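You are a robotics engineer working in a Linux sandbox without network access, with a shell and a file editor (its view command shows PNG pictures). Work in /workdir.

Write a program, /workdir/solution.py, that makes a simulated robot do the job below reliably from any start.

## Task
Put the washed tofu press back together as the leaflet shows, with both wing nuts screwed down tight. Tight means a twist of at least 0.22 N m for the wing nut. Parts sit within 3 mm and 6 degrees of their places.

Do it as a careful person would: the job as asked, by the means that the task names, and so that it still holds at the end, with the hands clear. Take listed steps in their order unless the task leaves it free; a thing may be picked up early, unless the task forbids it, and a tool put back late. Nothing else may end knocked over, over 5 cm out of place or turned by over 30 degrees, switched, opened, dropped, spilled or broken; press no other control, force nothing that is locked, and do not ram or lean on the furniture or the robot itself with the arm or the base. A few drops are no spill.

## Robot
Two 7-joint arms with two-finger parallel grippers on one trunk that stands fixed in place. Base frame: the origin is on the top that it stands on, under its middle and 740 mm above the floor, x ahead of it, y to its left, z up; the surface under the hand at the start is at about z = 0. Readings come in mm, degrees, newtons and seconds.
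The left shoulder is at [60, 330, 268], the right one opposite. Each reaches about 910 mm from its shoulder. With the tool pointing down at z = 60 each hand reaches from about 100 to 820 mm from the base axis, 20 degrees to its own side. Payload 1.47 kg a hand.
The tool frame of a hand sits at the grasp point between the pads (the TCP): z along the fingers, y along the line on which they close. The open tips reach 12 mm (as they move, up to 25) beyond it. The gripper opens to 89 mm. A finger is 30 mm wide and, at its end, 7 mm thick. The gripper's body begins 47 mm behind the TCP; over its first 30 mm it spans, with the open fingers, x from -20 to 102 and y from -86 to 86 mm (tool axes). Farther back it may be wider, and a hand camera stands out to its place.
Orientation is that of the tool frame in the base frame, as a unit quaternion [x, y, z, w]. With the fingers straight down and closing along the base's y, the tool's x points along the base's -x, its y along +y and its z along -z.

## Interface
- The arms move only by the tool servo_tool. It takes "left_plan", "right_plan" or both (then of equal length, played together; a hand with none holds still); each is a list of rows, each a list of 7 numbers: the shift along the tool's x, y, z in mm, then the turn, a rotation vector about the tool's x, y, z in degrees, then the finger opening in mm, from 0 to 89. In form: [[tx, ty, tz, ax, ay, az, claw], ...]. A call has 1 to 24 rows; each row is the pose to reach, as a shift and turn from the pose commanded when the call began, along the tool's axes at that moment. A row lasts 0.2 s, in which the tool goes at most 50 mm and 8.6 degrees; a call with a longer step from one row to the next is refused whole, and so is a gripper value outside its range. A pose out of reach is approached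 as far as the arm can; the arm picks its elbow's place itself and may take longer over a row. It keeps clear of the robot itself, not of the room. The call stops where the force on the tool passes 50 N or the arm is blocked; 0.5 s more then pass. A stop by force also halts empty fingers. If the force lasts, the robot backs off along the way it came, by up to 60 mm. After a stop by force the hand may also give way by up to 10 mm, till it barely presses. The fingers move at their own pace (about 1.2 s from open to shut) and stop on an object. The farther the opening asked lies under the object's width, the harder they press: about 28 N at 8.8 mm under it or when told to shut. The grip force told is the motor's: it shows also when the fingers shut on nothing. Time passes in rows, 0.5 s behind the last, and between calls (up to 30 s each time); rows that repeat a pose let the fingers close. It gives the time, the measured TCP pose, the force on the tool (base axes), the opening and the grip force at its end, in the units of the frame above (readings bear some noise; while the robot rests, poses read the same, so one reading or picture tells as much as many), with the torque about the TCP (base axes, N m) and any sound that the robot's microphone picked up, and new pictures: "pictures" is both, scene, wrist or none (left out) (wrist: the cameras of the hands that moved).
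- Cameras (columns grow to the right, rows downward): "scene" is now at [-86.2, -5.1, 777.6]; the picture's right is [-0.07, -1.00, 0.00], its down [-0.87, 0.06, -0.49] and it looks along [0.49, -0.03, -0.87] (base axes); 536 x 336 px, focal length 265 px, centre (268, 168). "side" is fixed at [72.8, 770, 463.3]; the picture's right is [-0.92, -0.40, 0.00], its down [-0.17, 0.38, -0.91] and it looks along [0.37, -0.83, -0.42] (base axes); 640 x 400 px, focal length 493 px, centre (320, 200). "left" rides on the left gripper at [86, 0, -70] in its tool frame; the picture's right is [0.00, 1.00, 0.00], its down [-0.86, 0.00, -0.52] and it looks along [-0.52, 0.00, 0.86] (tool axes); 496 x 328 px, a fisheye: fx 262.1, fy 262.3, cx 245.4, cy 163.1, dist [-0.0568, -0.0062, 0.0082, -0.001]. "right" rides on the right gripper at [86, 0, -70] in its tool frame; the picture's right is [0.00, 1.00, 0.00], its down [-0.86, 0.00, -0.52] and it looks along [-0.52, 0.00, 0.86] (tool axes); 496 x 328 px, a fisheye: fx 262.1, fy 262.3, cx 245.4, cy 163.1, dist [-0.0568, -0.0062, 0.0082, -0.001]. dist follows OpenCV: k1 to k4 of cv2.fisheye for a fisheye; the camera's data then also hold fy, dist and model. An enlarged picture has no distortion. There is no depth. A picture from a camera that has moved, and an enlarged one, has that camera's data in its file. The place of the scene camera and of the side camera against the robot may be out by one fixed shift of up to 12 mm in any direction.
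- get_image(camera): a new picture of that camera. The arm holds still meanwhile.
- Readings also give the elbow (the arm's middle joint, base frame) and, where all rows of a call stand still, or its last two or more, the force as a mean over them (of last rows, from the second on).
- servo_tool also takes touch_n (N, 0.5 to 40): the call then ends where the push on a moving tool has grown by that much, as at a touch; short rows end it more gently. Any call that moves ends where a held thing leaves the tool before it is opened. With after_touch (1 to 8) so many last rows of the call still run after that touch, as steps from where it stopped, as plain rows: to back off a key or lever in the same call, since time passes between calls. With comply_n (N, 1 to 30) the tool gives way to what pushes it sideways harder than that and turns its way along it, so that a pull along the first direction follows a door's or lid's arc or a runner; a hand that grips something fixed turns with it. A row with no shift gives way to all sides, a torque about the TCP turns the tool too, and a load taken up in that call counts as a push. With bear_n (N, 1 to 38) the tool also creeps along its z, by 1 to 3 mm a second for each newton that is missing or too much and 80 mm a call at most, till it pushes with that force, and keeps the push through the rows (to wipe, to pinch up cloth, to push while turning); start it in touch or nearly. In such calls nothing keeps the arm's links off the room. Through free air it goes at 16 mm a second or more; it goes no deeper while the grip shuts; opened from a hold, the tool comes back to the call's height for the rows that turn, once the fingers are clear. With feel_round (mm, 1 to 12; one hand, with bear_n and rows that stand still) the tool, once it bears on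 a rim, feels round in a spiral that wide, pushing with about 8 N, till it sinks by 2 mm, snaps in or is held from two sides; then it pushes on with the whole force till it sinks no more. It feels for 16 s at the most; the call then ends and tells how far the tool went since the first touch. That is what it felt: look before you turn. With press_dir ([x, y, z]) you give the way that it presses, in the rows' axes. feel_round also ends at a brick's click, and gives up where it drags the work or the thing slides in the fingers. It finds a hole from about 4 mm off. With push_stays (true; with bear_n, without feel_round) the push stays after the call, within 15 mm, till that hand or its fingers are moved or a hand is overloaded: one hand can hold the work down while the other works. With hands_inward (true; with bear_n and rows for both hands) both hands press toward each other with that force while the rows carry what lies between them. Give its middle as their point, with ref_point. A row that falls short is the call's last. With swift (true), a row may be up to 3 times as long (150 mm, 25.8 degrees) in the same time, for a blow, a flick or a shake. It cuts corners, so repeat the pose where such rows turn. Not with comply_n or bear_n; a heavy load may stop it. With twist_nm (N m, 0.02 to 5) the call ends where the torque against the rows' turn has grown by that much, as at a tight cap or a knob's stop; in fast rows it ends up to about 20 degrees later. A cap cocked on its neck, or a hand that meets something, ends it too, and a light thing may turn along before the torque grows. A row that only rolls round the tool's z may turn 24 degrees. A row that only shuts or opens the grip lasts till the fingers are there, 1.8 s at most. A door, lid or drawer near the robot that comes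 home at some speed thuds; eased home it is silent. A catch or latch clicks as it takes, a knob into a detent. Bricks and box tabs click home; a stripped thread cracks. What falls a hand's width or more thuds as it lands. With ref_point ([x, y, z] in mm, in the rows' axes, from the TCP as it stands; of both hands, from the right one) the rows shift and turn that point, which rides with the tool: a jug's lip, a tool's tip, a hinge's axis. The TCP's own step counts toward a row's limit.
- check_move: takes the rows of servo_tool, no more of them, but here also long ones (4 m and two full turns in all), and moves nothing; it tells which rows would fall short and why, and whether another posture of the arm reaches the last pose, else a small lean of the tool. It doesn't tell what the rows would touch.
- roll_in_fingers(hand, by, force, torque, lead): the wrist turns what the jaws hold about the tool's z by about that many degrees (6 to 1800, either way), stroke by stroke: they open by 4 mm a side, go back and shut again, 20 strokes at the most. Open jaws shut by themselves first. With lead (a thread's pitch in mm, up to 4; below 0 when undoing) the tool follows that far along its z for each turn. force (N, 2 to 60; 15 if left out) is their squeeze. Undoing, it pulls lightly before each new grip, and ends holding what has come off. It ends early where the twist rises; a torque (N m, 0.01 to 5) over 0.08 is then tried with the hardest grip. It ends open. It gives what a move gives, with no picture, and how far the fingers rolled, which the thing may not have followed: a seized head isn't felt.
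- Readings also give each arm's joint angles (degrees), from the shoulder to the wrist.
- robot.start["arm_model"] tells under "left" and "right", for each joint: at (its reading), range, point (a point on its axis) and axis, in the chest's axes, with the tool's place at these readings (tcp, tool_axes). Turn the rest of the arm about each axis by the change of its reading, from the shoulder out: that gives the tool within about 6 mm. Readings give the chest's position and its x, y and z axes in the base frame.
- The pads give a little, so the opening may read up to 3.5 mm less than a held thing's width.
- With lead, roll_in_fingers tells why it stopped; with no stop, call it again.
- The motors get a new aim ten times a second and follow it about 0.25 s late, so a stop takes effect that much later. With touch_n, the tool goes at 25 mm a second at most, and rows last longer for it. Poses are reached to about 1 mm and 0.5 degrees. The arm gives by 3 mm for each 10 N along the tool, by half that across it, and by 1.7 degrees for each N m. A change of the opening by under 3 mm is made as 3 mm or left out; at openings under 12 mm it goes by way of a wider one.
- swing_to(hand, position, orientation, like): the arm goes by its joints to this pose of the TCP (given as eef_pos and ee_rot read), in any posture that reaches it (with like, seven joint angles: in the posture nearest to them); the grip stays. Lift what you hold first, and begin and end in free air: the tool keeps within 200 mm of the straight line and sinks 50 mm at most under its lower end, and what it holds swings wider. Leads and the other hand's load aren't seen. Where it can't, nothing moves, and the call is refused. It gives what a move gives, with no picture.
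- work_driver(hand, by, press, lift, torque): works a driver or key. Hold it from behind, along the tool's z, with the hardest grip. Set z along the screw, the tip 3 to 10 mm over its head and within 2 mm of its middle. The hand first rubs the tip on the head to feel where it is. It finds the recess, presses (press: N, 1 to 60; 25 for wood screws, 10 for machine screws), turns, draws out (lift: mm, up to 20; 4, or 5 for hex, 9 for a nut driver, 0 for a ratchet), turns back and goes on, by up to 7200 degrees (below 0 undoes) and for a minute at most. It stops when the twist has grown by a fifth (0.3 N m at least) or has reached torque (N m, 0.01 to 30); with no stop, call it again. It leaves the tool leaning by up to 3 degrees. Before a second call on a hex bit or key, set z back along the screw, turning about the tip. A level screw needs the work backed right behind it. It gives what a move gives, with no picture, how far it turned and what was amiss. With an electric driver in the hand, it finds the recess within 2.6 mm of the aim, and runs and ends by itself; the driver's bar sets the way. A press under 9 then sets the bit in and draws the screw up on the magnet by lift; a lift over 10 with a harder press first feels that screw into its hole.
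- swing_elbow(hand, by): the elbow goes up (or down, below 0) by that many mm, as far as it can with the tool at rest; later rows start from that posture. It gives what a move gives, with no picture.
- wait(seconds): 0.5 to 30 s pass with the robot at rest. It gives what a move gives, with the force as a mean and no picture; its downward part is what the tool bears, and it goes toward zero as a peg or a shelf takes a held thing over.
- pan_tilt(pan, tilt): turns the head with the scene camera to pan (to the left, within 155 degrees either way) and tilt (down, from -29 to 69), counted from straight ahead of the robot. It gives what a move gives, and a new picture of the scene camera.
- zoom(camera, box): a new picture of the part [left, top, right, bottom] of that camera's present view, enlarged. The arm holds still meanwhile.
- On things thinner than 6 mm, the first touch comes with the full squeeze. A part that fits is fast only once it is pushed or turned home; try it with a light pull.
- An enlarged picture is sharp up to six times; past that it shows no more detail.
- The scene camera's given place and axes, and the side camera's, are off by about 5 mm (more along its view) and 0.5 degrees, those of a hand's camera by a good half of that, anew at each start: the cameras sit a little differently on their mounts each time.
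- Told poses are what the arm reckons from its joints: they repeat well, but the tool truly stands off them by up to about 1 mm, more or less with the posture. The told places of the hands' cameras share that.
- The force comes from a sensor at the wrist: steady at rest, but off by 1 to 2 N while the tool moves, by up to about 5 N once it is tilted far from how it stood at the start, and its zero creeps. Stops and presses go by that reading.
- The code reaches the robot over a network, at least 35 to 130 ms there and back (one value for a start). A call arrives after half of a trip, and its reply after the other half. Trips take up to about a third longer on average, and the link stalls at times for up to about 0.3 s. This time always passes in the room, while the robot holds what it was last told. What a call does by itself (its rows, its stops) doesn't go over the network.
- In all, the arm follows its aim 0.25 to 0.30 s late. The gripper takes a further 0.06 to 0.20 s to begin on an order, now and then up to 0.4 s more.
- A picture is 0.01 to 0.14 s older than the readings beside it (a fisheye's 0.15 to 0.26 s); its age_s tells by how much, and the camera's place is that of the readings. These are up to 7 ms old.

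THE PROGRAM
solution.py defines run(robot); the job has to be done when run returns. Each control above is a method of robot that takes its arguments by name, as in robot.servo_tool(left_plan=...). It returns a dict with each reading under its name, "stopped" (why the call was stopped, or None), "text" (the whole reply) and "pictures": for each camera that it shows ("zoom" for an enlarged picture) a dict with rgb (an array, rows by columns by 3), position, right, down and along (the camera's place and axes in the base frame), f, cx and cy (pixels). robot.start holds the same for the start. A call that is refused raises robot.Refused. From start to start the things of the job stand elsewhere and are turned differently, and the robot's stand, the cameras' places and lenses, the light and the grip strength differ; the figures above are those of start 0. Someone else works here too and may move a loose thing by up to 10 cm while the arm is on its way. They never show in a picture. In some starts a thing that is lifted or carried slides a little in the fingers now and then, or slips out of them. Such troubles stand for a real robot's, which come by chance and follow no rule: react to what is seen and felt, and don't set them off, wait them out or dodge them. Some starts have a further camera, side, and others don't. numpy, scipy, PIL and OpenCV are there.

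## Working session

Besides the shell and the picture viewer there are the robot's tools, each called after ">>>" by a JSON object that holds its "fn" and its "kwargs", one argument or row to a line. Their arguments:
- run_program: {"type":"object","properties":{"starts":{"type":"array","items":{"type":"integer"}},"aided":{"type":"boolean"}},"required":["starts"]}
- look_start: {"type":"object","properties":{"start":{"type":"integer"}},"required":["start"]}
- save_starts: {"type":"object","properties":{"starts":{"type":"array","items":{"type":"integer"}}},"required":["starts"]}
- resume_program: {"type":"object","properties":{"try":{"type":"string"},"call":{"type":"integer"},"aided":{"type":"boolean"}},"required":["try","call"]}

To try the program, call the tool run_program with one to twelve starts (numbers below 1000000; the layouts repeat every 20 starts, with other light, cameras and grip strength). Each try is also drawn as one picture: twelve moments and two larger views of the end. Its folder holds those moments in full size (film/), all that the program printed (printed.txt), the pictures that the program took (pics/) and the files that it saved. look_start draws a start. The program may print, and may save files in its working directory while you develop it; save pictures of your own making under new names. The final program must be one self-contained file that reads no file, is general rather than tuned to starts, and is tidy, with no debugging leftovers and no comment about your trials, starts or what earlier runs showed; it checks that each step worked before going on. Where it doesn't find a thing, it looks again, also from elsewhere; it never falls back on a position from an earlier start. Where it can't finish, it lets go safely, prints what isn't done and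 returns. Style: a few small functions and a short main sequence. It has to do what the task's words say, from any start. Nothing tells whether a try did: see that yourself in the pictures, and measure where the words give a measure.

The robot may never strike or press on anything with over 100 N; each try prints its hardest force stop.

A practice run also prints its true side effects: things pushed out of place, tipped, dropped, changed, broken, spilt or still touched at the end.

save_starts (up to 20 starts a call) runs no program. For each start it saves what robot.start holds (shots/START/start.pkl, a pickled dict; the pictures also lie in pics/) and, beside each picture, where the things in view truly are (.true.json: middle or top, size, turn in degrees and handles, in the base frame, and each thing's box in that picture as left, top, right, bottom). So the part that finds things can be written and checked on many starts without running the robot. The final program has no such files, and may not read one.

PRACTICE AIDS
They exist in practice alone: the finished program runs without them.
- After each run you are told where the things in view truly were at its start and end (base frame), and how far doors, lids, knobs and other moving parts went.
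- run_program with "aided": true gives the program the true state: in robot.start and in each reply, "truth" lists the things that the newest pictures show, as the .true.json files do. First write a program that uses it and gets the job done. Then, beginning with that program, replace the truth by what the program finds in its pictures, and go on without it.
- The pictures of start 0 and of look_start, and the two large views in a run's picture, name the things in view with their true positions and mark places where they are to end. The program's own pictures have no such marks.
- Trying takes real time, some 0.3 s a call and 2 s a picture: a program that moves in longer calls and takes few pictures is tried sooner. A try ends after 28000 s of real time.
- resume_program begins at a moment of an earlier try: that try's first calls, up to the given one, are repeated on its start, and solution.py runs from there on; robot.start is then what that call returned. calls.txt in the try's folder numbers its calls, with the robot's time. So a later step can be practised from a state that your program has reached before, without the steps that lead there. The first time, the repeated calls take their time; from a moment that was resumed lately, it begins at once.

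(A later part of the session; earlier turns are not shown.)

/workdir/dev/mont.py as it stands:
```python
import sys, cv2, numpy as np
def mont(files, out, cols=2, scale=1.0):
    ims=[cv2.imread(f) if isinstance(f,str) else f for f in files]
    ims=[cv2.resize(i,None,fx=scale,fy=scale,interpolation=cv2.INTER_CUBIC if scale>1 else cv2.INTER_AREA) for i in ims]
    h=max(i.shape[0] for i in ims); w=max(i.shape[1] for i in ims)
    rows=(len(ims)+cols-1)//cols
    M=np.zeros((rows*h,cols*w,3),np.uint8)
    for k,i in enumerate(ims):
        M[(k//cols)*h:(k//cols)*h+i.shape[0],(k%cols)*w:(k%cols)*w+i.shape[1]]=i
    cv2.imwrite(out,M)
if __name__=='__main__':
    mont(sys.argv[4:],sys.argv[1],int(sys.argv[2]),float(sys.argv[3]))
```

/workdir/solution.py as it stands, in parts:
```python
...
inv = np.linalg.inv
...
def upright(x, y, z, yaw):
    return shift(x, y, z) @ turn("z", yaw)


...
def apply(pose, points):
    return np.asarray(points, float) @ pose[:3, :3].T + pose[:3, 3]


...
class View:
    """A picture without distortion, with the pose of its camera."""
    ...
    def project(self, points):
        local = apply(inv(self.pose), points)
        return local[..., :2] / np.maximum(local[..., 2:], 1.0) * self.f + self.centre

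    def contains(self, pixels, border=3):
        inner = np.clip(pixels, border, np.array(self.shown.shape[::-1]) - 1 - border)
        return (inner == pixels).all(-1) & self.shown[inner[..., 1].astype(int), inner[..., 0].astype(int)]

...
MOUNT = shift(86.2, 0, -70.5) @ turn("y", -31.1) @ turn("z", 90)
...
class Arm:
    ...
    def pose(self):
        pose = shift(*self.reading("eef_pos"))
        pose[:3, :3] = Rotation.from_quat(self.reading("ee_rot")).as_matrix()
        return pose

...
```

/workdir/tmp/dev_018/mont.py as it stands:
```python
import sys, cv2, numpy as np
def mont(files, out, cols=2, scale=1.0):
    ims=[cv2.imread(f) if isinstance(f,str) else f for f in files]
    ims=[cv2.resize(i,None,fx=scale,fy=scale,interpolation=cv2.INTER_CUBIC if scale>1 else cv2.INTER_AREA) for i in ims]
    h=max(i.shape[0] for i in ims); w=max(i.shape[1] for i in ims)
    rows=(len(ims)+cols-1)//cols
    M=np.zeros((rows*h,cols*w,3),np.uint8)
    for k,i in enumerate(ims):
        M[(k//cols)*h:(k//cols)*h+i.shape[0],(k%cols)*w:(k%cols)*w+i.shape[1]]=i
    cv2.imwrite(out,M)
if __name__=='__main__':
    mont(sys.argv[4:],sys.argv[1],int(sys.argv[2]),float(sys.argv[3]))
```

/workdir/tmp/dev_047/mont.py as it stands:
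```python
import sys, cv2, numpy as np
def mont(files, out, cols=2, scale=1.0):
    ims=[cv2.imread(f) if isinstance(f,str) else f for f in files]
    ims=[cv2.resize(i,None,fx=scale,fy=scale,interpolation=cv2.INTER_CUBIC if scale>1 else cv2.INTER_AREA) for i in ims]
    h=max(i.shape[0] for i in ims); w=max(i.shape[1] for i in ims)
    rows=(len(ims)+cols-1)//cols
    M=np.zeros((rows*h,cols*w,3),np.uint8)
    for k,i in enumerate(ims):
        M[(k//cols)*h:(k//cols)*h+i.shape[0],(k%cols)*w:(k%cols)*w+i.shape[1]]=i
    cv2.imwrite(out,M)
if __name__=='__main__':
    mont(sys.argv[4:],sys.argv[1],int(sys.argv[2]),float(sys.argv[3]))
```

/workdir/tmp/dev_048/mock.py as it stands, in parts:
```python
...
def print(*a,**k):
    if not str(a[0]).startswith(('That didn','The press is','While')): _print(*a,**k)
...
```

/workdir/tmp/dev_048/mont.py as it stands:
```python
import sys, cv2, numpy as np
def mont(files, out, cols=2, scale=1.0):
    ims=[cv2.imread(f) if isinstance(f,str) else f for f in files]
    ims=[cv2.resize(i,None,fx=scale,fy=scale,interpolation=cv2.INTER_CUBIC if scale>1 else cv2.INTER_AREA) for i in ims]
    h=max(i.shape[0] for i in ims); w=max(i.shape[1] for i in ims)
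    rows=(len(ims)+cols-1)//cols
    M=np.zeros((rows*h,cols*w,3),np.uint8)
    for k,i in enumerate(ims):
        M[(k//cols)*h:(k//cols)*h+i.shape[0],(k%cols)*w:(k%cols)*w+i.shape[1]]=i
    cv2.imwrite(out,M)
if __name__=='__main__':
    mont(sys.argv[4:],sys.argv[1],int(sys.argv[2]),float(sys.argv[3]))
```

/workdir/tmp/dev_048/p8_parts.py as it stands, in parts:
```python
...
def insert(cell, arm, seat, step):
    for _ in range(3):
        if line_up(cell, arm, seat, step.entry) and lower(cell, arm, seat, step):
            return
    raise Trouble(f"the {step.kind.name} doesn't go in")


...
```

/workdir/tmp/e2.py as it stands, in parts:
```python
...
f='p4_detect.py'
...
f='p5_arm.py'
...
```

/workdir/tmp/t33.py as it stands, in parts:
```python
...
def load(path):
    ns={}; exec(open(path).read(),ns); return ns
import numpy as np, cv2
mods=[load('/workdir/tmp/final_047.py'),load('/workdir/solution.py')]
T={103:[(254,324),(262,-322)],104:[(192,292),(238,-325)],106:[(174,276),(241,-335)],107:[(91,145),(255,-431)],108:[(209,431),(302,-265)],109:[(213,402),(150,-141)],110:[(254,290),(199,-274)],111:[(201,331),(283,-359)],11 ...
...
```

>>> {"fn": "run_program", "kwargs": {
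  "starts": [106,111,101],
  "aided": false
}}

```text
start 106: the program ran to its end; ended at 2012 s after 1406 calls; force stops 0; side effects: none; picture: runs/048_start106/film.png
truly, at the start (base frame, mm): tofu press base middle [277.0, 52.0, 68.0], turned 156.0 degrees; slotted floor middle [223.0, 389.0, 17.0], turned 43.0 degrees; long side wall middle [368.0, 348.0, 38.0], turned -93.0 degrees; short end wall middle [281.0, -126.0, 36.0], turned -3.0 degrees; long side wall middle [448.0, 343.0, 38.0], turned -93.0 degrees; short end wall middle [277.0, -191.0, 36.0], turned -3.0 degrees; pressing lid middle [353.0, -346.0, 41.0], turned -101.0 degrees; cross bar middle [452.0, -232.0, 24.0], turned -93.0 degrees; wing nut middle [174.0, 276.0, 9.0], turned -161.0 degrees; wing nut middle [241.0, -335.0, 17.0], turned -145.0 degrees; first tofu press board middle [353.0, 349.0, 9.0], turned -93.0 degrees; tofu press leaflet middle [623.0, 61.0, 133.0], turned -90.0 degrees; second tofu press board middle [340.0, -225.0, 9.0], turned -93.0 degrees
truly, at the end (base frame, mm): tofu press base middle [273.0, 52.0, 68.0], turned 155.0 degrees; slotted floor middle [273.0, 52.0, 30.0], turned -25.0 degrees; long side wall middle [289.0, 86.0, 49.0], turned -25.0 degrees; short end wall middle [341.0, 20.0, 52.0], turned 65.0 degrees; long side wall middle [257.0, 19.0, 49.0], turned 155.0 degrees; short end wall middle [204.0, 84.0, 52.0], turned -115.0 degrees; pressing lid middle [273.0, 52.0, 69.0], turned -25.0 degrees; cross bar middle [272.0, 52.0, 110.0], turned -25.0 degrees; wing nut middle [367.0, 8.0, 129.0], turned 45.0 degrees; wing nut middle [179.0, 97.0, 129.0], turned 167.0 degrees
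That didn't work: the wing nut slipped out.
The press is together and both wing nuts are tight.

start 111: the program did not end by itself; ended at 12891 s after 14530 calls; force stops 0; side effects: tp nut1 is still touched; picture: runs/048_start111/film.png
truly, at the start (base frame, mm): tofu press base middle [345.0, 61.0, 68.0], turned -98.0 degrees; slotted floor middle [219.0, 465.0, 17.0], turned -163.0 degrees; long side wall middle [371.0, 395.0, 38.0], turned -89.0 degrees; short end wall middle [295.0, -140.0, 36.0], turned 0.0 degrees; long side wall middle [451.0, 397.0, 38.0], turned -89.0 degrees; short end wall middle [295.0, -205.0, 36.0], turned 0.0 degrees; pressing lid middle [416.0, -338.0, 41.0], turned -38.0 degrees; cross bar middle [474.0, -137.0, 21.0], turned 99.0 degrees; wing nut middle [201.0, 331.0, 8.0], turned -120.0 degrees; wing nut middle [283.0, -359.0, 17.0], turned 124.0 degrees; tofu press leaflet middle [635.0, 60.0, 133.0], turned -90.0 degrees; first tofu press board middle [356.0, 395.0, 9.0], turned -89.0 degrees; second tofu press board middle [360.0, -235.0, 9.0], turned -90.0 degrees
truly, at the end (base frame, mm): tofu press base middle [292.0, 229.0, 68.0], turned -124.0 degrees; slotted floor middle [292.0, 229.0, 30.0], turned 56.0 degrees; long side wall middle [322.0, 209.0, 49.0], turned -124.0 degrees; short end wall middle [249.0, 167.0, 52.0], turned -34.0 degrees; long side wall middle [261.0, 250.0, 49.0], turned -124.0 degrees; short end wall middle [334.0, 293.0, 52.0], turned -34.0 degrees; pressing lid middle [291.0, 229.0, 69.0], turned 57.0 degrees; cross bar middle [291.0, 231.0, 110.0], turned 56.0 degrees; wing nut middle [349.0, 316.0, 129.0], turned -149.0 degrees; wing nut middle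 [234.0, 143.0, 129.0], turned -119.0 degrees; tofu press leaflet middle [635.0, 60.0, 133.0], turned -90.0 degrees; first tofu press board middle [386.0, 495.0, 9.0], turned -98.0 degrees; second tofu press board middle [359.0, -227.0, 9.0], turned -91.0 degrees
That didn't work: the wing nut slipped out.
That didn't work: the wing nut is nowhere to be seen.
That didn't work: the wing nut is nowhere to be seen.
That didn't work: the wing nut slipped out.
That didn't work: the wing nut slipped out.

start 101: the program ran to its end; ended at 1738 s after 1347 calls; force stops 0; side effects: none; picture: runs/048_start101/film.png
truly, at the start (base frame, mm): tofu press base middle [289.0, 123.0, 68.0], turned -8.0 degrees; slotted floor middle [197.0, 496.0, 14.0], turned 169.0 degrees; long side wall middle [371.0, 396.0, 38.0], turned -96.0 degrees; short end wall middle [256.0, -146.0, 36.0], turned 10.0 degrees; long side wall middle [451.0, 388.0, 38.0], turned -96.0 degrees; short end wall middle [267.0, -210.0, 36.0], turned 10.0 degrees; pressing lid middle [353.0, -338.0, 41.0], turned -68.0 degrees; cross bar middle [407.0, -102.0, 20.0], turned 130.0 degrees; wing nut middle [200.0, 403.0, 9.0], turned -27.0 degrees; wing nut middle [264.0, -361.0, 17.0], turned 5.0 degrees; tofu press leaflet middle [630.0, 45.0, 133.0], turned -90.0 degrees; first tofu press board middle [357.0, 398.0, 9.0], turned -96.0 degrees; second tofu press board middle [336.0, -228.0, 9.0], turned -80.0 degrees
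truly, at the end (base frame, mm): tofu press base middle [289.0, 124.0, 68.0], turned -8.0 degrees; slotted floor middle [289.0, 123.0, 30.0], turned 172.0 degrees; long side wall middle [294.0, 161.0, 49.0], turned 172.0 degrees; short end wall middle [364.0, 113.0, 52.0], turned 82.0 degrees; long side wall middle [284.0, 88.0, 49.0], turned 172.0 degrees; short end wall middle [214.0, 135.0, 52.0], turned -97.0 degrees; pressing lid middle [289.0, 124.0, 69.0], turned -8.0 degrees; cross bar middle [290.0, 124.0, 110.0], turned 171.0 degrees; wing nut middle [186.0, 139.0, 129.0], turned -65.0 degrees; wing nut middle [392.0, 109.0, 129.0], turned -178.0 degrees
That didn't work: the slotted floor slipped out.
That didn't work: the lid slipped out.
That didn't work: the wing nut slipped out.
The press is together and both wing nuts are tight.
```

```bash
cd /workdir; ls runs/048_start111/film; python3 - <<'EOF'
import collections
L=[l.split() for l in open('/workdir/runs/048_start111/calls.txt')]
b=collections.defaultdict(collections.Counter)
for l in L: b[int(float(l[1])//400)*400][l[3][:5]]+=1
for k in sorted(b): print(k,dict(b[k]))
EOF
ls runs/048_start111/pics | wc -l
```

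```text
00_0s.png
01_213s.png
02_808s.png
03_1448s.png
04_2464s.png
05_3358s.png
06_4570s.png
07_6218s.png
08_8461s.png
09_9871s.png
10_11514s.png
11_12891s.png
0 {'swing': 26, 'pan_t': 1, 'zoom': 62, 'check': 48, 'servo': 135, 'wait': 44}
400 {'servo': 168, 'check': 39, 'swing': 13, 'wait': 36, 'zoom': 42}
800 {'servo': 111, 'check': 53, 'wait': 25, 'zoom': 79, 'swing': 33, 'pan_t': 1}
1200 {'swing': 42, 'check': 45, 'servo': 44, 'wait': 30, 'zoom': 138, 'pan_t': 2}
1600 {'swing': 34, 'check': 37, 'servo': 39, 'wait': 26, 'zoom': 110, 'pan_t': 1}
2000 {'swing': 30, 'check': 43, 'servo': 78, 'wait': 21, 'zoom': 57}
2400 {'swing': 29, 'check': 43, 'servo': 79, 'wait': 24, 'zoom': 93, 'pan_t': 1}
2800 {'servo': 228, 'swing': 12, 'check': 26, 'wait': 23, 'zoom': 28}
3200 {'servo': 506}
3600 {'servo': 507}
4000 {'servo': 506}
4400 {'servo': 505}
4800 {'servo': 507}
5200 {'servo': 506}
5600 {'servo': 506}
6000 {'servo': 505}
6400 {'servo': 506}
6800 {'servo': 506}
7200 {'servo': 506}
7600 {'servo': 505}
8000 {'servo': 506}
8400 {'servo': 506}
8800 {'servo': 505}
9200 {'servo': 505}
9600 {'servo': 506}
10000 {'servo': 505}
10400 {'servo': 506}
10800 {'servo': 506}
11200 {'servo': 505}
11600 {'servo': 506}
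12000 {'servo': 504}
12400 {'servo': 504}
12800 {'servo': 115}
1238
```

View /workdir/runs/048_start111/film.png

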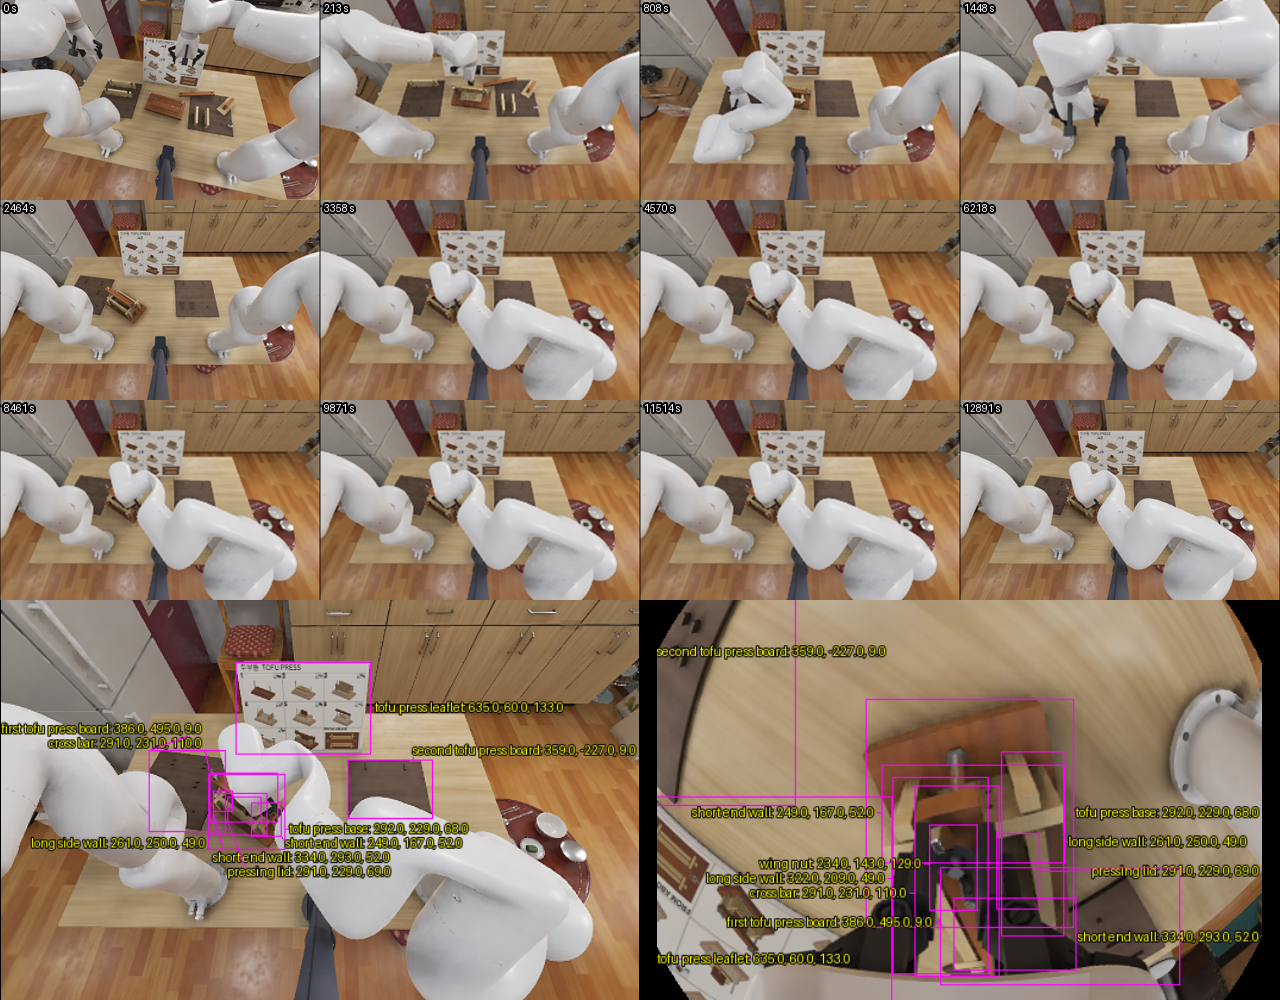

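```bash
cd /workdir/runs/048_start111; awk '$2>=1850 && $2<=2470 {printf "%s:%d:%s ", $1,$2,substr($4,1,2)}' calls.txt; echo; cd pics; python3 - <<'EOF'
import json,glob,numpy as np,sys,cv2
sys.path.insert(0,'/workdir/dev')
from mont import mont
ids=sorted(int(f.split('_')[0]) for f in glob.glob('*_zoom.json'))
calls=[l.split() for l in open('../calls.txt') if l.split()[3]=='zoom']
when=dict(zip(ids,calls)); print(len(ids),len(calls))
single=[i for i in ids if float(when[i][1])>850 and float(when[i][1])<2900 and i-1 not in ids and i+1 not in ids]
ims=[]
for i in single:
    j=json.load(open(f'{i}_zoom.json')); p=np.array(j['position']); a=np.array(j['along']); 
    d=a+np.array(j['right'])*(248-j['cx'])/j['f']+np.array(j['down'])*(248-j['cy'])/j['f']
    g=p-d*p[2]/d[2]
    print(i,when[i][0],when[i][1],g[:2].round().astype(int),end='; ')
    im=cv2.imread(f'{i}_zoom.png'); cv2.putText(im,f'{i} t={float(when[i][1]):.0f}',(5,40),0,1.4,(0,255,255),3); ims.append(im)
mont(ims[:35],'/workdir/tmp/m.png',7,0.42)
EOF
```

```text
1339:1851:sw 1340:1851:ch 1341:1852:se 1342:1853:wa 1343:1853:zo 1344:1853:zo 1345:1853:zo 1346:1853:zo 1347:1873:sw 1348:1874:pa 1349:1874:zo 1350:1874:zo 1351:1874:zo 1352:1874:zo 1353:1875:zo 1354:1875:zo 1355:1875:zo 1356:1875:zo 1357:1875:zo 1358:1875:zo 1359:1875:zo 1360:1875:zo 1361:1883:sw 1362:1884:ch 1363:1885:se 1364:1886:wa 1365:1886:zo 1366:1886:zo 1367:1886:zo 1368:1886:zo 1369:1888:ch 1370:1889:se 1371:1891:sw 1372:1891:ch 1373:1892:se 1374:1893:wa 1375:1893:zo 1376:1893:zo 1377:1893:zo 1378:1893:zo 1379:1898:sw 1380:1898:ch 1381:1899:se 1382:1900:wa 1383:1900:zo 1384:1901:zo 1385:1901:zo 1386:1901:zo 1387:1906:sw 1388:1906:ch 1389:1907:se 1390:1908:wa 1391:1908:zo 1392:1908:zo 1393:1908:zo 1394:1908:zo 1395:1912:sw 1396:1916:sw 1397:1916:ch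 1398:1916:se 1399:1917:wa 1400:1918:zo 1401:1918:zo 1402:1918:zo 1403:1918:zo 1404:1920:ch 1405:1921:se 1406:1923:sw 1407:1923:ch 1408:1924:se 1409:1925:wa 1410:1925:zo 1411:1925:zo 1412:1925:zo 1413:1925:zo 1414:1929:sw 1415:1929:ch 1416:1930:se 1417:1931:wa 1418:1931:zo 1419:1931:zo 1420:1931:zo 1421:1931:zo 1422:1934:sw 1423:1934:ch 1424:1935:se 1425:1936:wa 1426:1936:zo 1427:1936:zo 1428:1937:zo 1429:1937:zo 1430:1941:sw 1431:1941:ch 1432:1941:se 1433:1943:wa 1434:1943:zo 1435:1943:zo 1436:1943:zo 1437:1943:zo 1438:1946:sw 1439:1950:sw 1440:1950:ch 1441:1951:se 1442:1952:wa 1443:1952:zo 1444:1952:zo 1445:1952:zo 1446:1953:zo 1447:1969:ch 1448:1970:se 1449:1972:sw 1450:1972:ch 1451:1973:se 1452:1974:wa 1453:1974:zo 1454:1974:zo 1455:1974:zo 1456:1974:zo 1457:1992:sw 1458:1992:ch 1459:1993:se 1460:1994:wa 1461:1994:zo 1462:1994:zo 1463:1994:zo 1464:1995:zo 1465:2013:sw 1466:2013:ch 1467:2014:se 1468:2015:wa 1469:2016:zo 1470:2016:zo 1471:2016:zo 1472:2016:zo 1473:2030:ch 1474:2031:se 1475:2034:sw 1476:2038:sw 1477:2038:ch 1478:2039:se 1479:2041:wa 1480:2041:zo 1481:2041:zo 1482:2041:zo 1483:2041:zo 1484:2052:ch 1485:2053:se 1486:2057:sw 1487:2060:sw 1488:2060:ch 1489:2061:se 1490:2062:wa 1491:2062:zo 1492:2062:zo 1493:2062:zo 1494:2062:zo 1495:2082:sw 1496:2085:sw 1497:2085:ch 1498:2086:se 1499:2087:wa 1500:2087:zo 1501:2087:zo 1502:2087:zo 1503:2087:zo 1504:2101:sw 1505:2101:ch 1506:2103:se 1507:2104:wa 1508:2104:zo 1509:2104:zo 1510:2104:zo 1511:2104:zo 1512:2118:sw 1513:2118:ch 1514:2119:se 1515:2120:wa 1516:2120:zo 1517:2120:zo 1518:2121:zo 1519:2121:zo 1520:2138:se 1521:2139:se 1522:2139:ch 1523:2140:se 1524:2142:sw 1525:2145:sw 1526:2145:ch 1527:2146:se 1528:2147:wa 1529:2147:zo 1530:2149:se 1531:2150:sw 1532:2150:ch 1533:2151:se 1534:2152:wa 1535:2152:zo 1536:2152:zo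 1537:2152:zo 1538:2152:zo 1539:2164:sw 1540:2164:ch 1541:2165:se 1542:2166:wa 1543:2166:zo 1544:2166:zo 1545:2166:zo 1546:2166:zo 1547:2171:ch 1548:2172:se 1549:2175:sw 1550:2177:sw 1551:2177:ch 1552:2179:se 1553:2179:ch 1554:2181:se 1555:2182:wa 1556:2182:zo 1557:2183:ch 1558:2185:se 1559:2189:sw 1560:2189:ch 1561:2190:se 1562:2191:wa 1563:2191:zo 1564:2191:zo 1565:2191:zo 1566:2191:zo 1567:2198:sw 1568:2198:ch 1569:2200:se 1570:2200:ch 1571:2201:wa 1572:2201:zo 1573:2204:ch 1574:2205:se 1575:2205:ch 1576:2207:se 1577:2210:se 1578:2214:se 1579:2215:se 1580:2217:se 1581:2220:se 1582:2221:se 1583:2223:se 1584:2224:se 1585:2225:se 1586:2226:wa 1587:2226:zo 1588:2233:ch 1589:2235:se 1590:2237:sw 1591:2237:ch 1592:2239:se 1593:2239:ch 1594:2240:wa 1595:2240:zo 1596:2245:ch 1597:2246:se 1598:2246:ch 1599:2247:se 1600:2251:se 1601:2254:se 1602:2255:se 1603:2257:se 1604:2259:se 1605:2260:se 1606:2262:se 1607:2263:se 1608:2264:se 1609:2266:wa 1610:2266:zo 1611:2270:ch 1612:2272:se 1613:2276:sw 1614:2281:sw 1615:2281:ch 1616:2282:se 1617:2282:ch 1618:2284:se 1619:2287:se 1620:2290:se 1621:2291:se 1622:2292:se 1623:2293:se 1624:2294:se 1625:2295:se 1626:2296:se 1627:2298:se 1628:2298:ch 1629:2300:se 1630:2304:sw 1631:2307:sw 1632:2307:ch 1633:2308:se 1634:2309:wa 1635:2309:zo 1636:2310:sw 1637:2311:ch 1638:2312:se 1639:2313:wa 1640:2313:zo 1641:2313:zo 1642:2313:zo 1643:2313:zo 1644:2328:ch 1645:2329:se 1646:2331:sw 1647:2331:ch 1648:2332:se 1649:2333:wa 1650:2333:zo 1651:2333:zo 1652:2333:zo 1653:2333:zo 1654:2340:ch 1655:2341:se 1656:2345:sw 1657:2350:sw 1658:2351:ch 1659:2352:se 1660:2352:ch 1661:2355:se 1662:2356:wa 1663:2356:zo 1664:2362:ch 1665:2364:se 1666:2366:sw 1667:2366:ch 1668:2367:se 1669:2367:ch 1670:2369:se 1671:2372:se 1672:2375:se 1673:2376:se 1674:2377:se 1675:2379:se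 1676:2380:se 1677:2382:se 1678:2382:ch 1679:2384:se 1680:2388:sw 1681:2392:sw 1682:2392:ch 1683:2393:se 1684:2394:wa 1685:2394:zo 1686:2395:sw 1687:2395:ch 1688:2396:se 1689:2397:wa 1690:2397:zo 1691:2397:zo 1692:2397:zo 1693:2397:zo 1694:2414:sw 1695:2414:ch 1696:2415:se 1697:2416:wa 1698:2416:zo 1699:2417:zo 1700:2417:zo 1701:2417:zo 1702:2433:ch 1703:2434:se 1704:2438:sw 1705:2438:ch 1706:2439:se 1707:2440:wa 1708:2441:zo 1709:2441:zo 1710:2441:zo 1711:2441:zo 1712:2456:ch 1713:2458:se 1714:2462:sw 1715:2463:pa 1716:2464:zo 1717:2464:zo 1718:2464:zo 1719:2464:zo 1720:2464:zo 1721:2464:zo 1722:2464:zo 1723:2464:zo 1724:2464:zo 1725:2464:zo 1726:2464:zo 1727:2464:zo 
609 609
712 664 881.7 [202 308]; 720 672 890.3 [200 327]; 735 686 911.5 [197 327]; 750 701 923.9 [202 335]; 758 709 931.4 [198 337]; 773 723 952.2 [196 337]; 790 740 979.8 [201 347]; 812 761 1017.0 [204 250]; 828 777 1031.3 [203 271]; 848 796 1059.6 [325  63]; 988 934 1229.5 [ 90 135]; 1131 1075 1409.0 [ 93 134]; 1350 1290 1754.3 [323  62]; 1376 1316 1802.2 [148 177]; 1592 1529 2147.7 [288 223]; 1620 1556 2182.4 [173 248]; 1637 1572 2201.8 [ 84 267]; 1652 1587 2226.9 [ 80 270]; 1660 1595 2240.4 [ 87 263]; 1675 1610 2266.1 [ 85 263]; 1700 1635 2309.3 [271 242]; 1729 1663 2356.2 [140 251]; 1751 1685 2394.1 [272 242]; 1942 1874 2668.1 [ 250 -372]; 1956 1888 2684.3 [ 365 -368]; 1970 1902 2704.0 [ 367 -369]; 1988 1919 2732.7 [ 362 -365]; 2005 1936 2756.2 [ 357 -362]; 2039 1970 2807.5 [ 328 -410]; 2056 1987 2835.7 [ 320 -389]; 2084 2015 2873.6 [ 364 -268]; 2102 2032 2896.1 [ 365 -275]; 
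```

View /workdir/tmp/m.png

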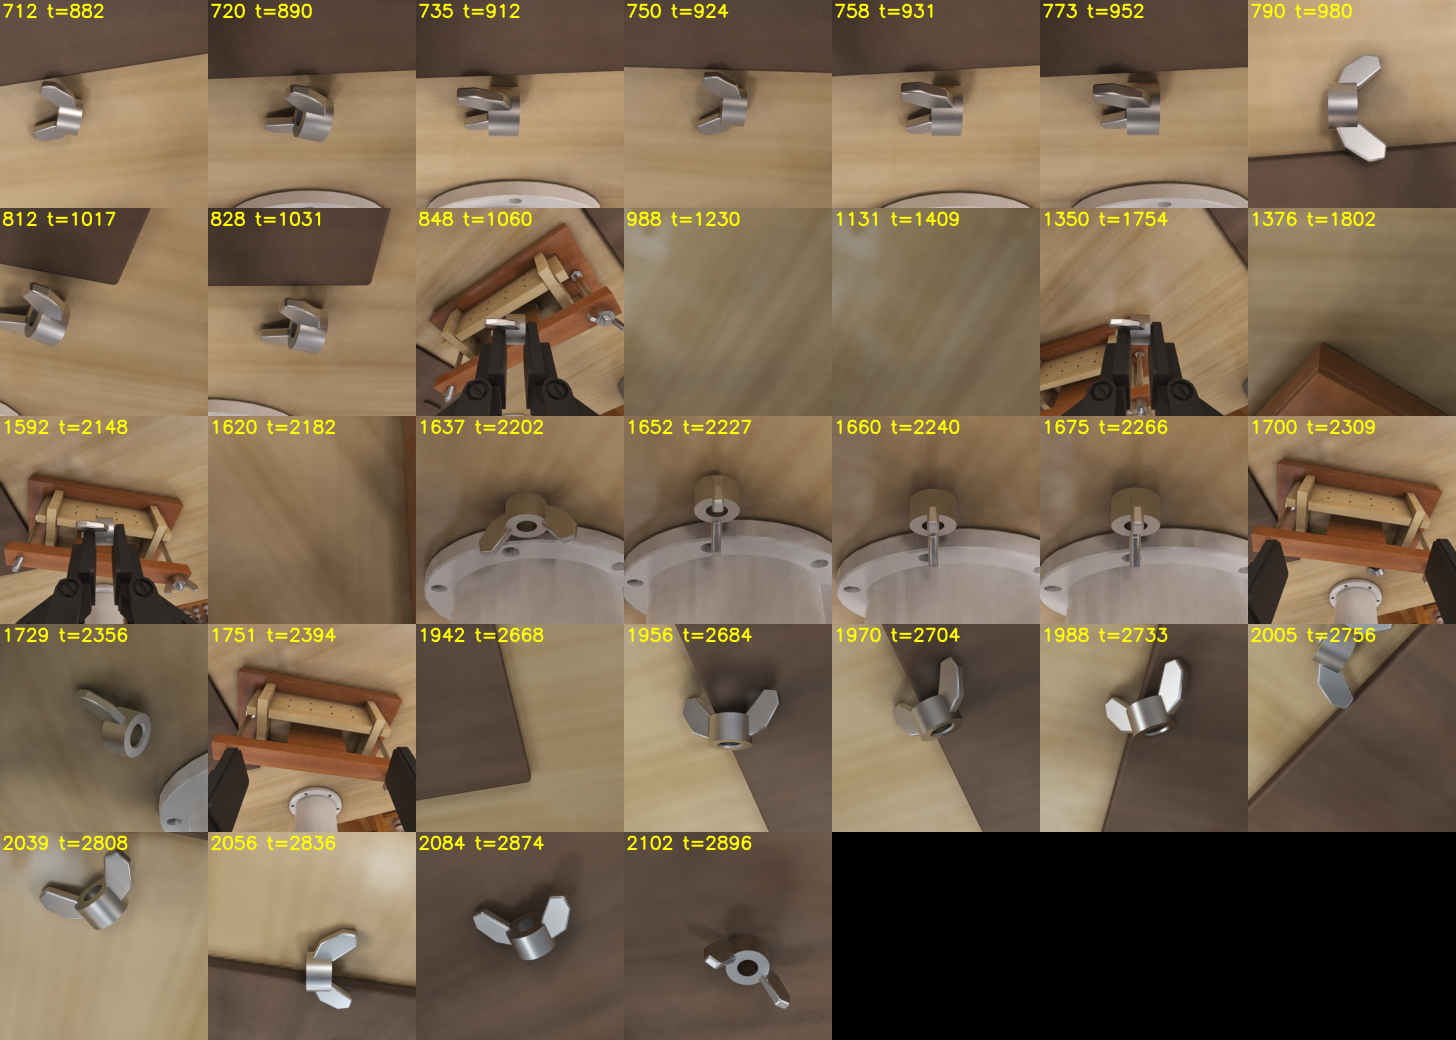

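```bash
cd /workdir/dev; sed -n '/^def pushes/,/^def meeting/p' p8_parts.py; sed -n '/    def play/,/    def swing/p' p5_arm.py; grep -n "while " p[1-9]_*.py
```

```text
def pushes(cell, thing):
    """Headings and distances by which the thing could be pushed into the open, the best first."""
    obstacles, skin, options = cell.obstacles(thing), apply(raised(thing.pose, 3), thing.kind.skin[::2]), []
    least = clearance(skin, obstacles, 2) - 1.5
    halos = [np.vstack([skin + way * out + (0, 0, up) for out, up in ((9, 0), (17, 0), (25, 0), (50, 60))])
             for way in circle((0, 0, 0), 1, 8)]
    edges = [yaw_of(pose) + np.arange(0, 360, 90) for shape, pose in obstacles
             if shape in (BASE, *BOARDS) and shape.distance(apply(inv(pose), skin)).min() < 25]
    for heading in np.concatenate([yaw_of(thing.pose) + np.arange(0, 360, 22.5), *edges]):
        for distance in range(15, 260, 15):
            move = apply(turn("z", heading), (distance, 0, 0))
            spot = (thing.middle + move)[:2]
            if clearance(skin + move, obstacles, 2) < least or max(*(TABLE[0] - spot), *(spot - TABLE[1])) > -20 - distance / 3:
                break
            blocked = np.mean([clearance(halo + move, obstacles, 1) < 0 for halo in halos])
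            cramped = max(0, 190 - norm(cell.feet - spot, axis=1).min()) + max(0, 130 - spot[0])
            known = sum(np.exp(-norm(spot - place) / 30) for place in thing.stuck_at)
            options.append((12 * np.sqrt(blocked) + distance / 30 + cramped / 8 + 8 * known, heading, distance))
    return sorted(options)


def pushers(cell, thing, heading, distance):
    """Ways for the shut fingers to make that push: the cost, and the tool's poses at the start and the end."""
    line, hand, obstacles = upright(*thing.middle[:2], 0, heading), swept_hand(0, 0), cell.obstacles(thing)
    skin = apply(inv(line) @ thing.pose, thing.kind.skin)
    skin = skin[np.abs(skin[:, 1]) < 20]
    back = skin[:, 0].min()
    rear = skin[skin[:, 0] < back + 15, 2]
    heights = [rear.min() + lift for lift in (2, 6, 10, 12) if rear.min() + lift < rear.max() - 3]
    leans = [(0, 0, 0)] + [lean for angle in (20, 36) for lean in circle((0, 0, 0), angle, 8)]
    for lean, yaw in itertools.product(leans, (90, -90)):
        tip = twist([0, 0, 0, *lean]) @ pointing_down(0, 0, finger_reach(0), yaw)
        tip = raised(tip, -apply(tip, hand_shape(0).corners)[:, 2].min())
        for height in heights:
            tools = [line @ shift(x, 0, height) @ tip
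                     for x in np.linspace(back - 12 - abs(lean[1]) / 3, back + distance - 3, 3 + distance // 25)]
            cost = abs(lean[0]) / 25 + abs(lean[1]) / 15 + (height - rear.min()) / 4
            for tool in [*tools, cell.over(tools[0], 30), cell.over(tools[0], HOVER)]:
                cost += crowding(hand, tool, obstacles) / len(tools) if cost < np.inf else 0
            if cost < np.inf and thing.kind.distance(apply(inv(thing.pose) @ tools[0], hand.skin)).min() > 1.5:
                yield cost, tools[0], tools[-1]
                break


def best_push(cell, thing):
    """The cost of the best push, the arm and its posture, and the tool's poses at the start and the end."""
    best, tried = (np.inf,) * 5, set()
    for cost, heading, distance in pushes(cell, thing):
        if cost + 4 > best[0]:
            break
        ways = [] if heading in tried else list(pushers(cell, thing, heading, distance))
        for arm in cell.arms if ways else ():
            tried.add(heading)
            angles, costs = cell.postures(arm, [first for _, first, _ in ways], 80)
            ends, reached = arm.chain.solve(np.array([last for *_, last in ways]), angles)
            costs += np.where(reached, cell.tightness(arm, ends), np.inf) + [cost + way[0] for way in ways]
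            k = costs.argmin()
            best = min(best, (costs[k], arm, angles[k], *ways[k][1:]), key=lambda option: option[0])
    return best


def nudge(cell, thing):
    """Pushes a thing that can't be taken where it lies into the open."""
    thing.stuck_at.append(thing.middle[:2])
    for _ in range(4):
        cost, arm, angles, first, last = best_push(cell, thing)
        if cost == np.inf:
            break
        note("nudge", thing.kind.name, cost, arm.name, thing.middle, (last - first)[:2, 3], slant(first), angles)  #D
        arm.fingers(0)
        arm.shun(first)
        try:
            cell.travel(arm, cell.over(first, HOVER), angles)
        except NoWay:
            continue
        if arm.line(cell.over(first, 30)) and arm.line(first, 4, touch_n=4):
            arm.line(last, 4, touch_n=5)
            way = (arm.aim - first)[:3, 3] * (1, 1, 0)
            thing.pose = shift(*unit(way) * max(0, norm(way) - 8)) @ thing.pose
            arm.line(shift(*-3 * unit(way)) @ arm.aim)
        arm.rise(HOVER, 30)
        return
    thing.lose()
    raise Trouble(f"the {thing.kind.name} lies where it can be neither taken nor pushed")


def meeting(cell, first, second):
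    def play(self, rows, **options):
        """Runs the rows; tells whether they ran to their end."""
        try:
            self.reply = self.robot.servo_tool(**{f"{self.name}_plan": np.array(rows, float).tolist()}, **options)
        except self.robot.Refused as refusal:
            raise Trouble(f"a move was refused: {refusal}") from None
        heard(self)  #D
        self.aim = self.aim @ twist(rows[-1][:6])
        distance, angle = gap_between(self.aim, self.pose)
        arrived = not self.reply["stopped"] and distance < 4 and angle < 3
        if not arrived and not self.reply["stopped"]: note("SHORT", self.name, distance, angle, self.angles, self.reply["text"][:160])  #D
        if not arrived or "bear_n" in options or "comply_n" in options:
            self.aim = self.pose
        return arrived

    def line(self, goal, step=30.0, degrees=8.0, **options):
        """Moves straight to the goal; tells whether it got there."""
        while True:
            rows, last = self.rows_to(goal, step, degrees)
            arrived = self.play(rows, **options)
            if last or not arrived:
                return arrived

    def reaches(self, goal):
        rows = np.array(self.rows_to(goal, 15, 8)[0]).tolist()
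        return "fall short" not in self.robot.check_move(**{f"{self.name}_plan": rows})["text"]

    def go(self, goal, step=30.0):
        arrived = self.line(goal, step) or not self.reply["stopped"] and self.line(goal, step)
        self.check_hold()
        if not arrived:
            raise Trouble(f"the {self.name} hand was held up: {self.reply['stopped'] or 'out of reach'}")

    def rise(self, height, step=10.0, **options):
        """Moves up, and also away from the robot's body where that is too near; tells whether it got there."""
        goal, offsets = raised(self.aim, height), self.aim[:2, 3] - self.feet
        away = shift(*25 * unit(offsets[norm(offsets, axis=1).argmin()]))
        return self.line(goal, step, **options) or not self.reply["stopped"] and self.line(away @ goal, step, **options)

    def fingers(self, opening):
        self.opening = float(np.clip(opening, 0, OPEN))
        self.play([[0, 0, 0, 0, 0, 0, self.opening]])

    def swing(self, goal, angles):
p5_arm.py:188:        while True:
p6_cell.py:10:    """A thing's pose is None while it is not known; its seat is its pose on the base, once it is there."""
p9_nuts.py:199:        while not tight and turned_since(arm, yaw) < degrees and sum(np.array(taken) > 0.2) < 45:
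p9_nuts.py:217:    while True:
```

```bash
cd /workdir/runs/048_start111; awk '$2>=1025 && $2<=1062 {printf "%s:%.1f:%s ", $1,$2,substr($4,1,2)}' calls.txt; echo; awk '$2>=1195 && $2<=1250 {printf "%s:%.1f:%s ", $1,$2,substr($4,1,2)}' calls.txt; echo; awk '$2>=1380 && $2<=1450 {printf "%s:%.1f:%s ", $1,$2,substr($4,1,2)}' calls.txt; echo; cd pics; python3 - <<'EOF'
import json,glob,sys
sys.path.insert(0,'/workdir/dev')
from mont import mont
exec(open('/workdir/solution.py').read())
ids=sorted(int(f.split('_')[0]) for f in glob.glob('*_zoom.json'))
calls=[l.split() for l in open('../calls.txt') if l.split()[3]=='zoom']
when=dict(zip(ids,calls))
groups=[]
for i in ids:
    if groups and i-groups[-1][-1]==1: groups[-1].append(i)
    else: groups.append([i])
def pic(i):
    j=json.load(open(f'{i}_zoom.json')); j['rgb']=cv2.imread(f'{i}_zoom.png')[...,::-1].copy(); return j
ims=[]
for g in groups:
    t=float(when[g[0]][1])
    if not 1050<t<1760: continue
    tiles=[View(pic(i)) for i in g]
    tool=tiles[0].pose@inv(MOUNT)
    print(g[0],len(g),'t=%d'%t,tool[:3,3].round(),tool[:3,2].round(1),end=' | ')
    if len(g)<4: continue
    xs,ys=np.arange(600,0,-3.),np.arange(600,-200,-3.)
    grid=np.stack(np.broadcast_arrays(xs[:,None],ys[None],20.),-1); im=np.zeros(grid.shape,np.uint8)
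    for v in tiles:
        p=v.project(grid).astype('f4'); ok=v.contains(p,0)&(apply(inv(v.pose),grid)[...,2]>50)
        im[ok]=cv2.remap(v.rgb,p[...,0],p[...,1],1)[ok][:,::-1]
    q=apply(upright(345,61,0,-98),np.array([[-122,-62,0],[122,-62,0],[122,62,0],[-122,62,0]]))
    cv2.polylines(im,[np.c_[(600-q[:,1])/3,(600-q[:,0])/3].astype(np.int32)],True,(0,255,0),1)
    cv2.putText(im,f'{g[0]} t={t:.0f}',(3,16),0,.55,(0,255,255),2); ims.append(im)
mont(ims,'/workdir/tmp/m.png',7,0.8)
EOF
```

```text
772:1029.0:sw 773:1029.1:ch 774:1030.1:se 775:1030.1:ch 776:1031.2:wa 777:1031.3:zo 778:1034.0:ch 779:1034.7:se 780:1034.8:ch 781:1036.4:se 782:1039.4:se 783:1042.6:se 784:1043.3:se 785:1044.9:se 786:1046.8:se 787:1048.8:se 788:1049.0:ch 789:1050.2:se 790:1053.1:sw 791:1053.9:se 792:1057.6:sw 793:1057.6:ch 794:1058.4:se 795:1059.5:wa 796:1059.6:zo 797:1061.2:sw 798:1061.3:ch 
916:1197.6:sw 917:1200.7:sw 918:1200.8:ch 919:1201.6:se 920:1202.6:wa 921:1202.7:zo 922:1202.8:zo 923:1202.9:zo 924:1203.0:zo 925:1217.1:ch 926:1217.9:se 927:1221.1:sw 928:1224.5:sw 929:1224.5:ch 930:1226.7:se 931:1226.8:ch 932:1228.4:se 933:1229.4:wa 934:1229.5:zo 935:1230.8:ch 936:1232.9:se 937:1234.9:sw 938:1235.0:ch 939:1236.8:se 940:1237.8:wa 941:1237.9:zo 942:1238.0:zo 943:1238.1:zo 944:1238.1:zo 
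1059:1382.5:sw 1060:1382.6:ch 1061:1383.4:se 1062:1384.5:wa 1063:1384.6:zo 1064:1384.7:zo 1065:1384.7:zo 1066:1384.8:zo 1067:1398.7:ch 1068:1399.4:se 1069:1402.7:sw 1070:1406.3:sw 1071:1406.4:ch 1072:1407.8:se 1073:1407.8:ch 1074:1408.9:wa 1075:1409.0:zo 1076:1410.3:ch 1077:1412.2:se 1078:1414.2:sw 1079:1414.3:ch 1080:1415.3:se 1081:1416.4:wa 1082:1416.4:zo 1083:1416.5:zo 1084:1416.6:zo 1085:1416.7:zo 1086:1431.1:ch 1087:1432.1:se 1088:1433.6:sw 1089:1433.7:ch 1090:1435.2:se 1091:1436.2:wa 1092:1436.3:zo 1093:1436.4:zo 1094:1436.5:zo 1095:1436.5:zo 1096:1447.9:ch 1097:1449.3:se 
848 1 t=1059 [408.   3. 212.] [ 0.  0. -1.] | 853 4 t=1063 [329. 213. 306.] [ 0.  0. -1.] | 861 4 t=1082 [232. 406. 307.] [ 0. -0. -1.] | 872 4 t=1104 [121. 152. 306.] [-0.  0. -1.] | 880 12 t=1126 [-72.   0. 665.] [ 0.9  0.  -0.5] | 896 4 t=1138 [187.  40. 307.] [ 0. -0. -1.] | 906 4 t=1145 [408. 395. 307.] [ 0. -0. -1.] | 914 4 t=1152 [222. 600. 307.] [-0.  0. -1.] | 922 4 t=1158 [620. 331. 306.] [-0. -0. -1.] | 930 4 t=1165 [ 418. -111.  307.] [ 0.  0. -1.] | 938 4 t=1170 [ 249. -245.  306.] [ 0. -0. -1.] | 948 4 t=1177 [ 289. -304.  332.] [ 0.2 -0.5 -0.8] | 956 4 t=1182 [ 448. -280.  333.] [ 0.3 -0.5 -0.8] | 966 4 t=1193 [ 223. -602.  305.] [-0. -0. -1.] | 975 4 t=1202 [260. 226. 307.] [ 0.  0. -1.] | 988 1 t=1229 [ 83. 148.  90.] [-0.  0. -1.] | 995 4 t=1237 [135.  91. 331.] [-0.4  0.4 -0.8] | 1006 4 t=1256 [ 63. 130. 337.] [-0.3 -0.  -0.9] | 1016 4 t=1273 [227.  99. 306.] [-0.  0. -1.] | 1022 12 t=1293 [-72.   0. 665.] [ 0.9  0.  -0.5] | 1038 4 t=1305 [187.  40. 307.] [ 0.  0. -1.] | 1048 4 t=1313 [ 419. -110.  306.] [ 0. -0. -1.] | 1056 4 t=1320 [408. 397. 306.] [ 0.  0. -1.] | 1065 4 t=1331 [188. -43. 306.] [ 0.  0. -1.] | 1076 4 t=1344 [222. 600. 307.] [ 0. -0. -1.] | 1084 4 t=1350 [621.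 330. 307.] [ 0.  0. -1.] | 1093 4 t=1361 [ 451. -377.  307.] [-0. -0. -1.] | 1102 4 t=1368 [ 622. -330.  306.] [ 0.  0. -1.] | 1110 4 t=1374 [ 224. -602.  307.] [-0.  0. -1.] | 1119 4 t=1384 [260. 226. 306.] [ 0. -0. -1.] | 1131 1 t=1409 [ 88. 147.  90.] [ 0.  0. -1.] | 1138 4 t=1416 [138.  90. 331.] [-0.4  0.4 -0.8] | 1148 4 t=1436 [ 67. 129. 336.] [-0.3 -0.  -0.9] | 1159 4 t=1456 [230.  97. 306.] [ 0.  0. -1.] | 1165 12 t=1477 [-72.   0. 665.] [ 0.9  0.  -0.5] | 1181 4 t=1488 [186.  40. 306.] [-0. -0. -1.] | 1191 4 t=1497 [ 420. -110.  305.] [ 0.  0. -1.] | 1199 4 t=1502 [409. 395. 306.] [-0. -0. -1.] | 1208 4 t=1515 [186. -41. 305.] [-0.  0. -1.] | 1219 4 t=1526 [222. 600. 306.] [ 0. -0. -1.] | 1227 4 t=1534 [621. 328. 307.] [-0.  0. -1.] | 1236 4 t=1545 [ 450. -377.  306.] [-0. -0. -1.] | 1244 4 t=1551 [ 621. -331.  305.] [ 0.  0. -1.] | 1253 4 t=1558 [ 223. -602.  306.] [-0.  0. -1.] | 1262 4 t=1568 [259. 226. 307.] [-0.  0. -1.] | 1272 4 t=1587 [439.  89. 307.] [-0. -0. -1.] | 1280 4 t=1607 [244. 507. 307.] [-0. -0. -1.] | 1289 4 t=1633 [ 106. -160.  336.] [-0.3  0.1 -0.9] | 1301 4 t=1656 [ 29. 552. 306.] [-0. -0. -1.] | 1311 4 t=1676 [481. 470. 307.] [-0. -0. -1.] | 1320 4 t=1700 [ 328. -221.  306.] [ 0. -0. -1.] | 1328 4 t=1714 [ 481. -190.  306.] [ 0. -0. -1.] | 1336 4 t=1728 [ 271. -409.  306.] [-0. -0. -1.] | 1350 1 t=1754 [405.   2. 212.] [ 0. -0. -1.] | 1356 4 t=1759 [446. -37. 307.] [ 0. -0. -1.] | 
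```

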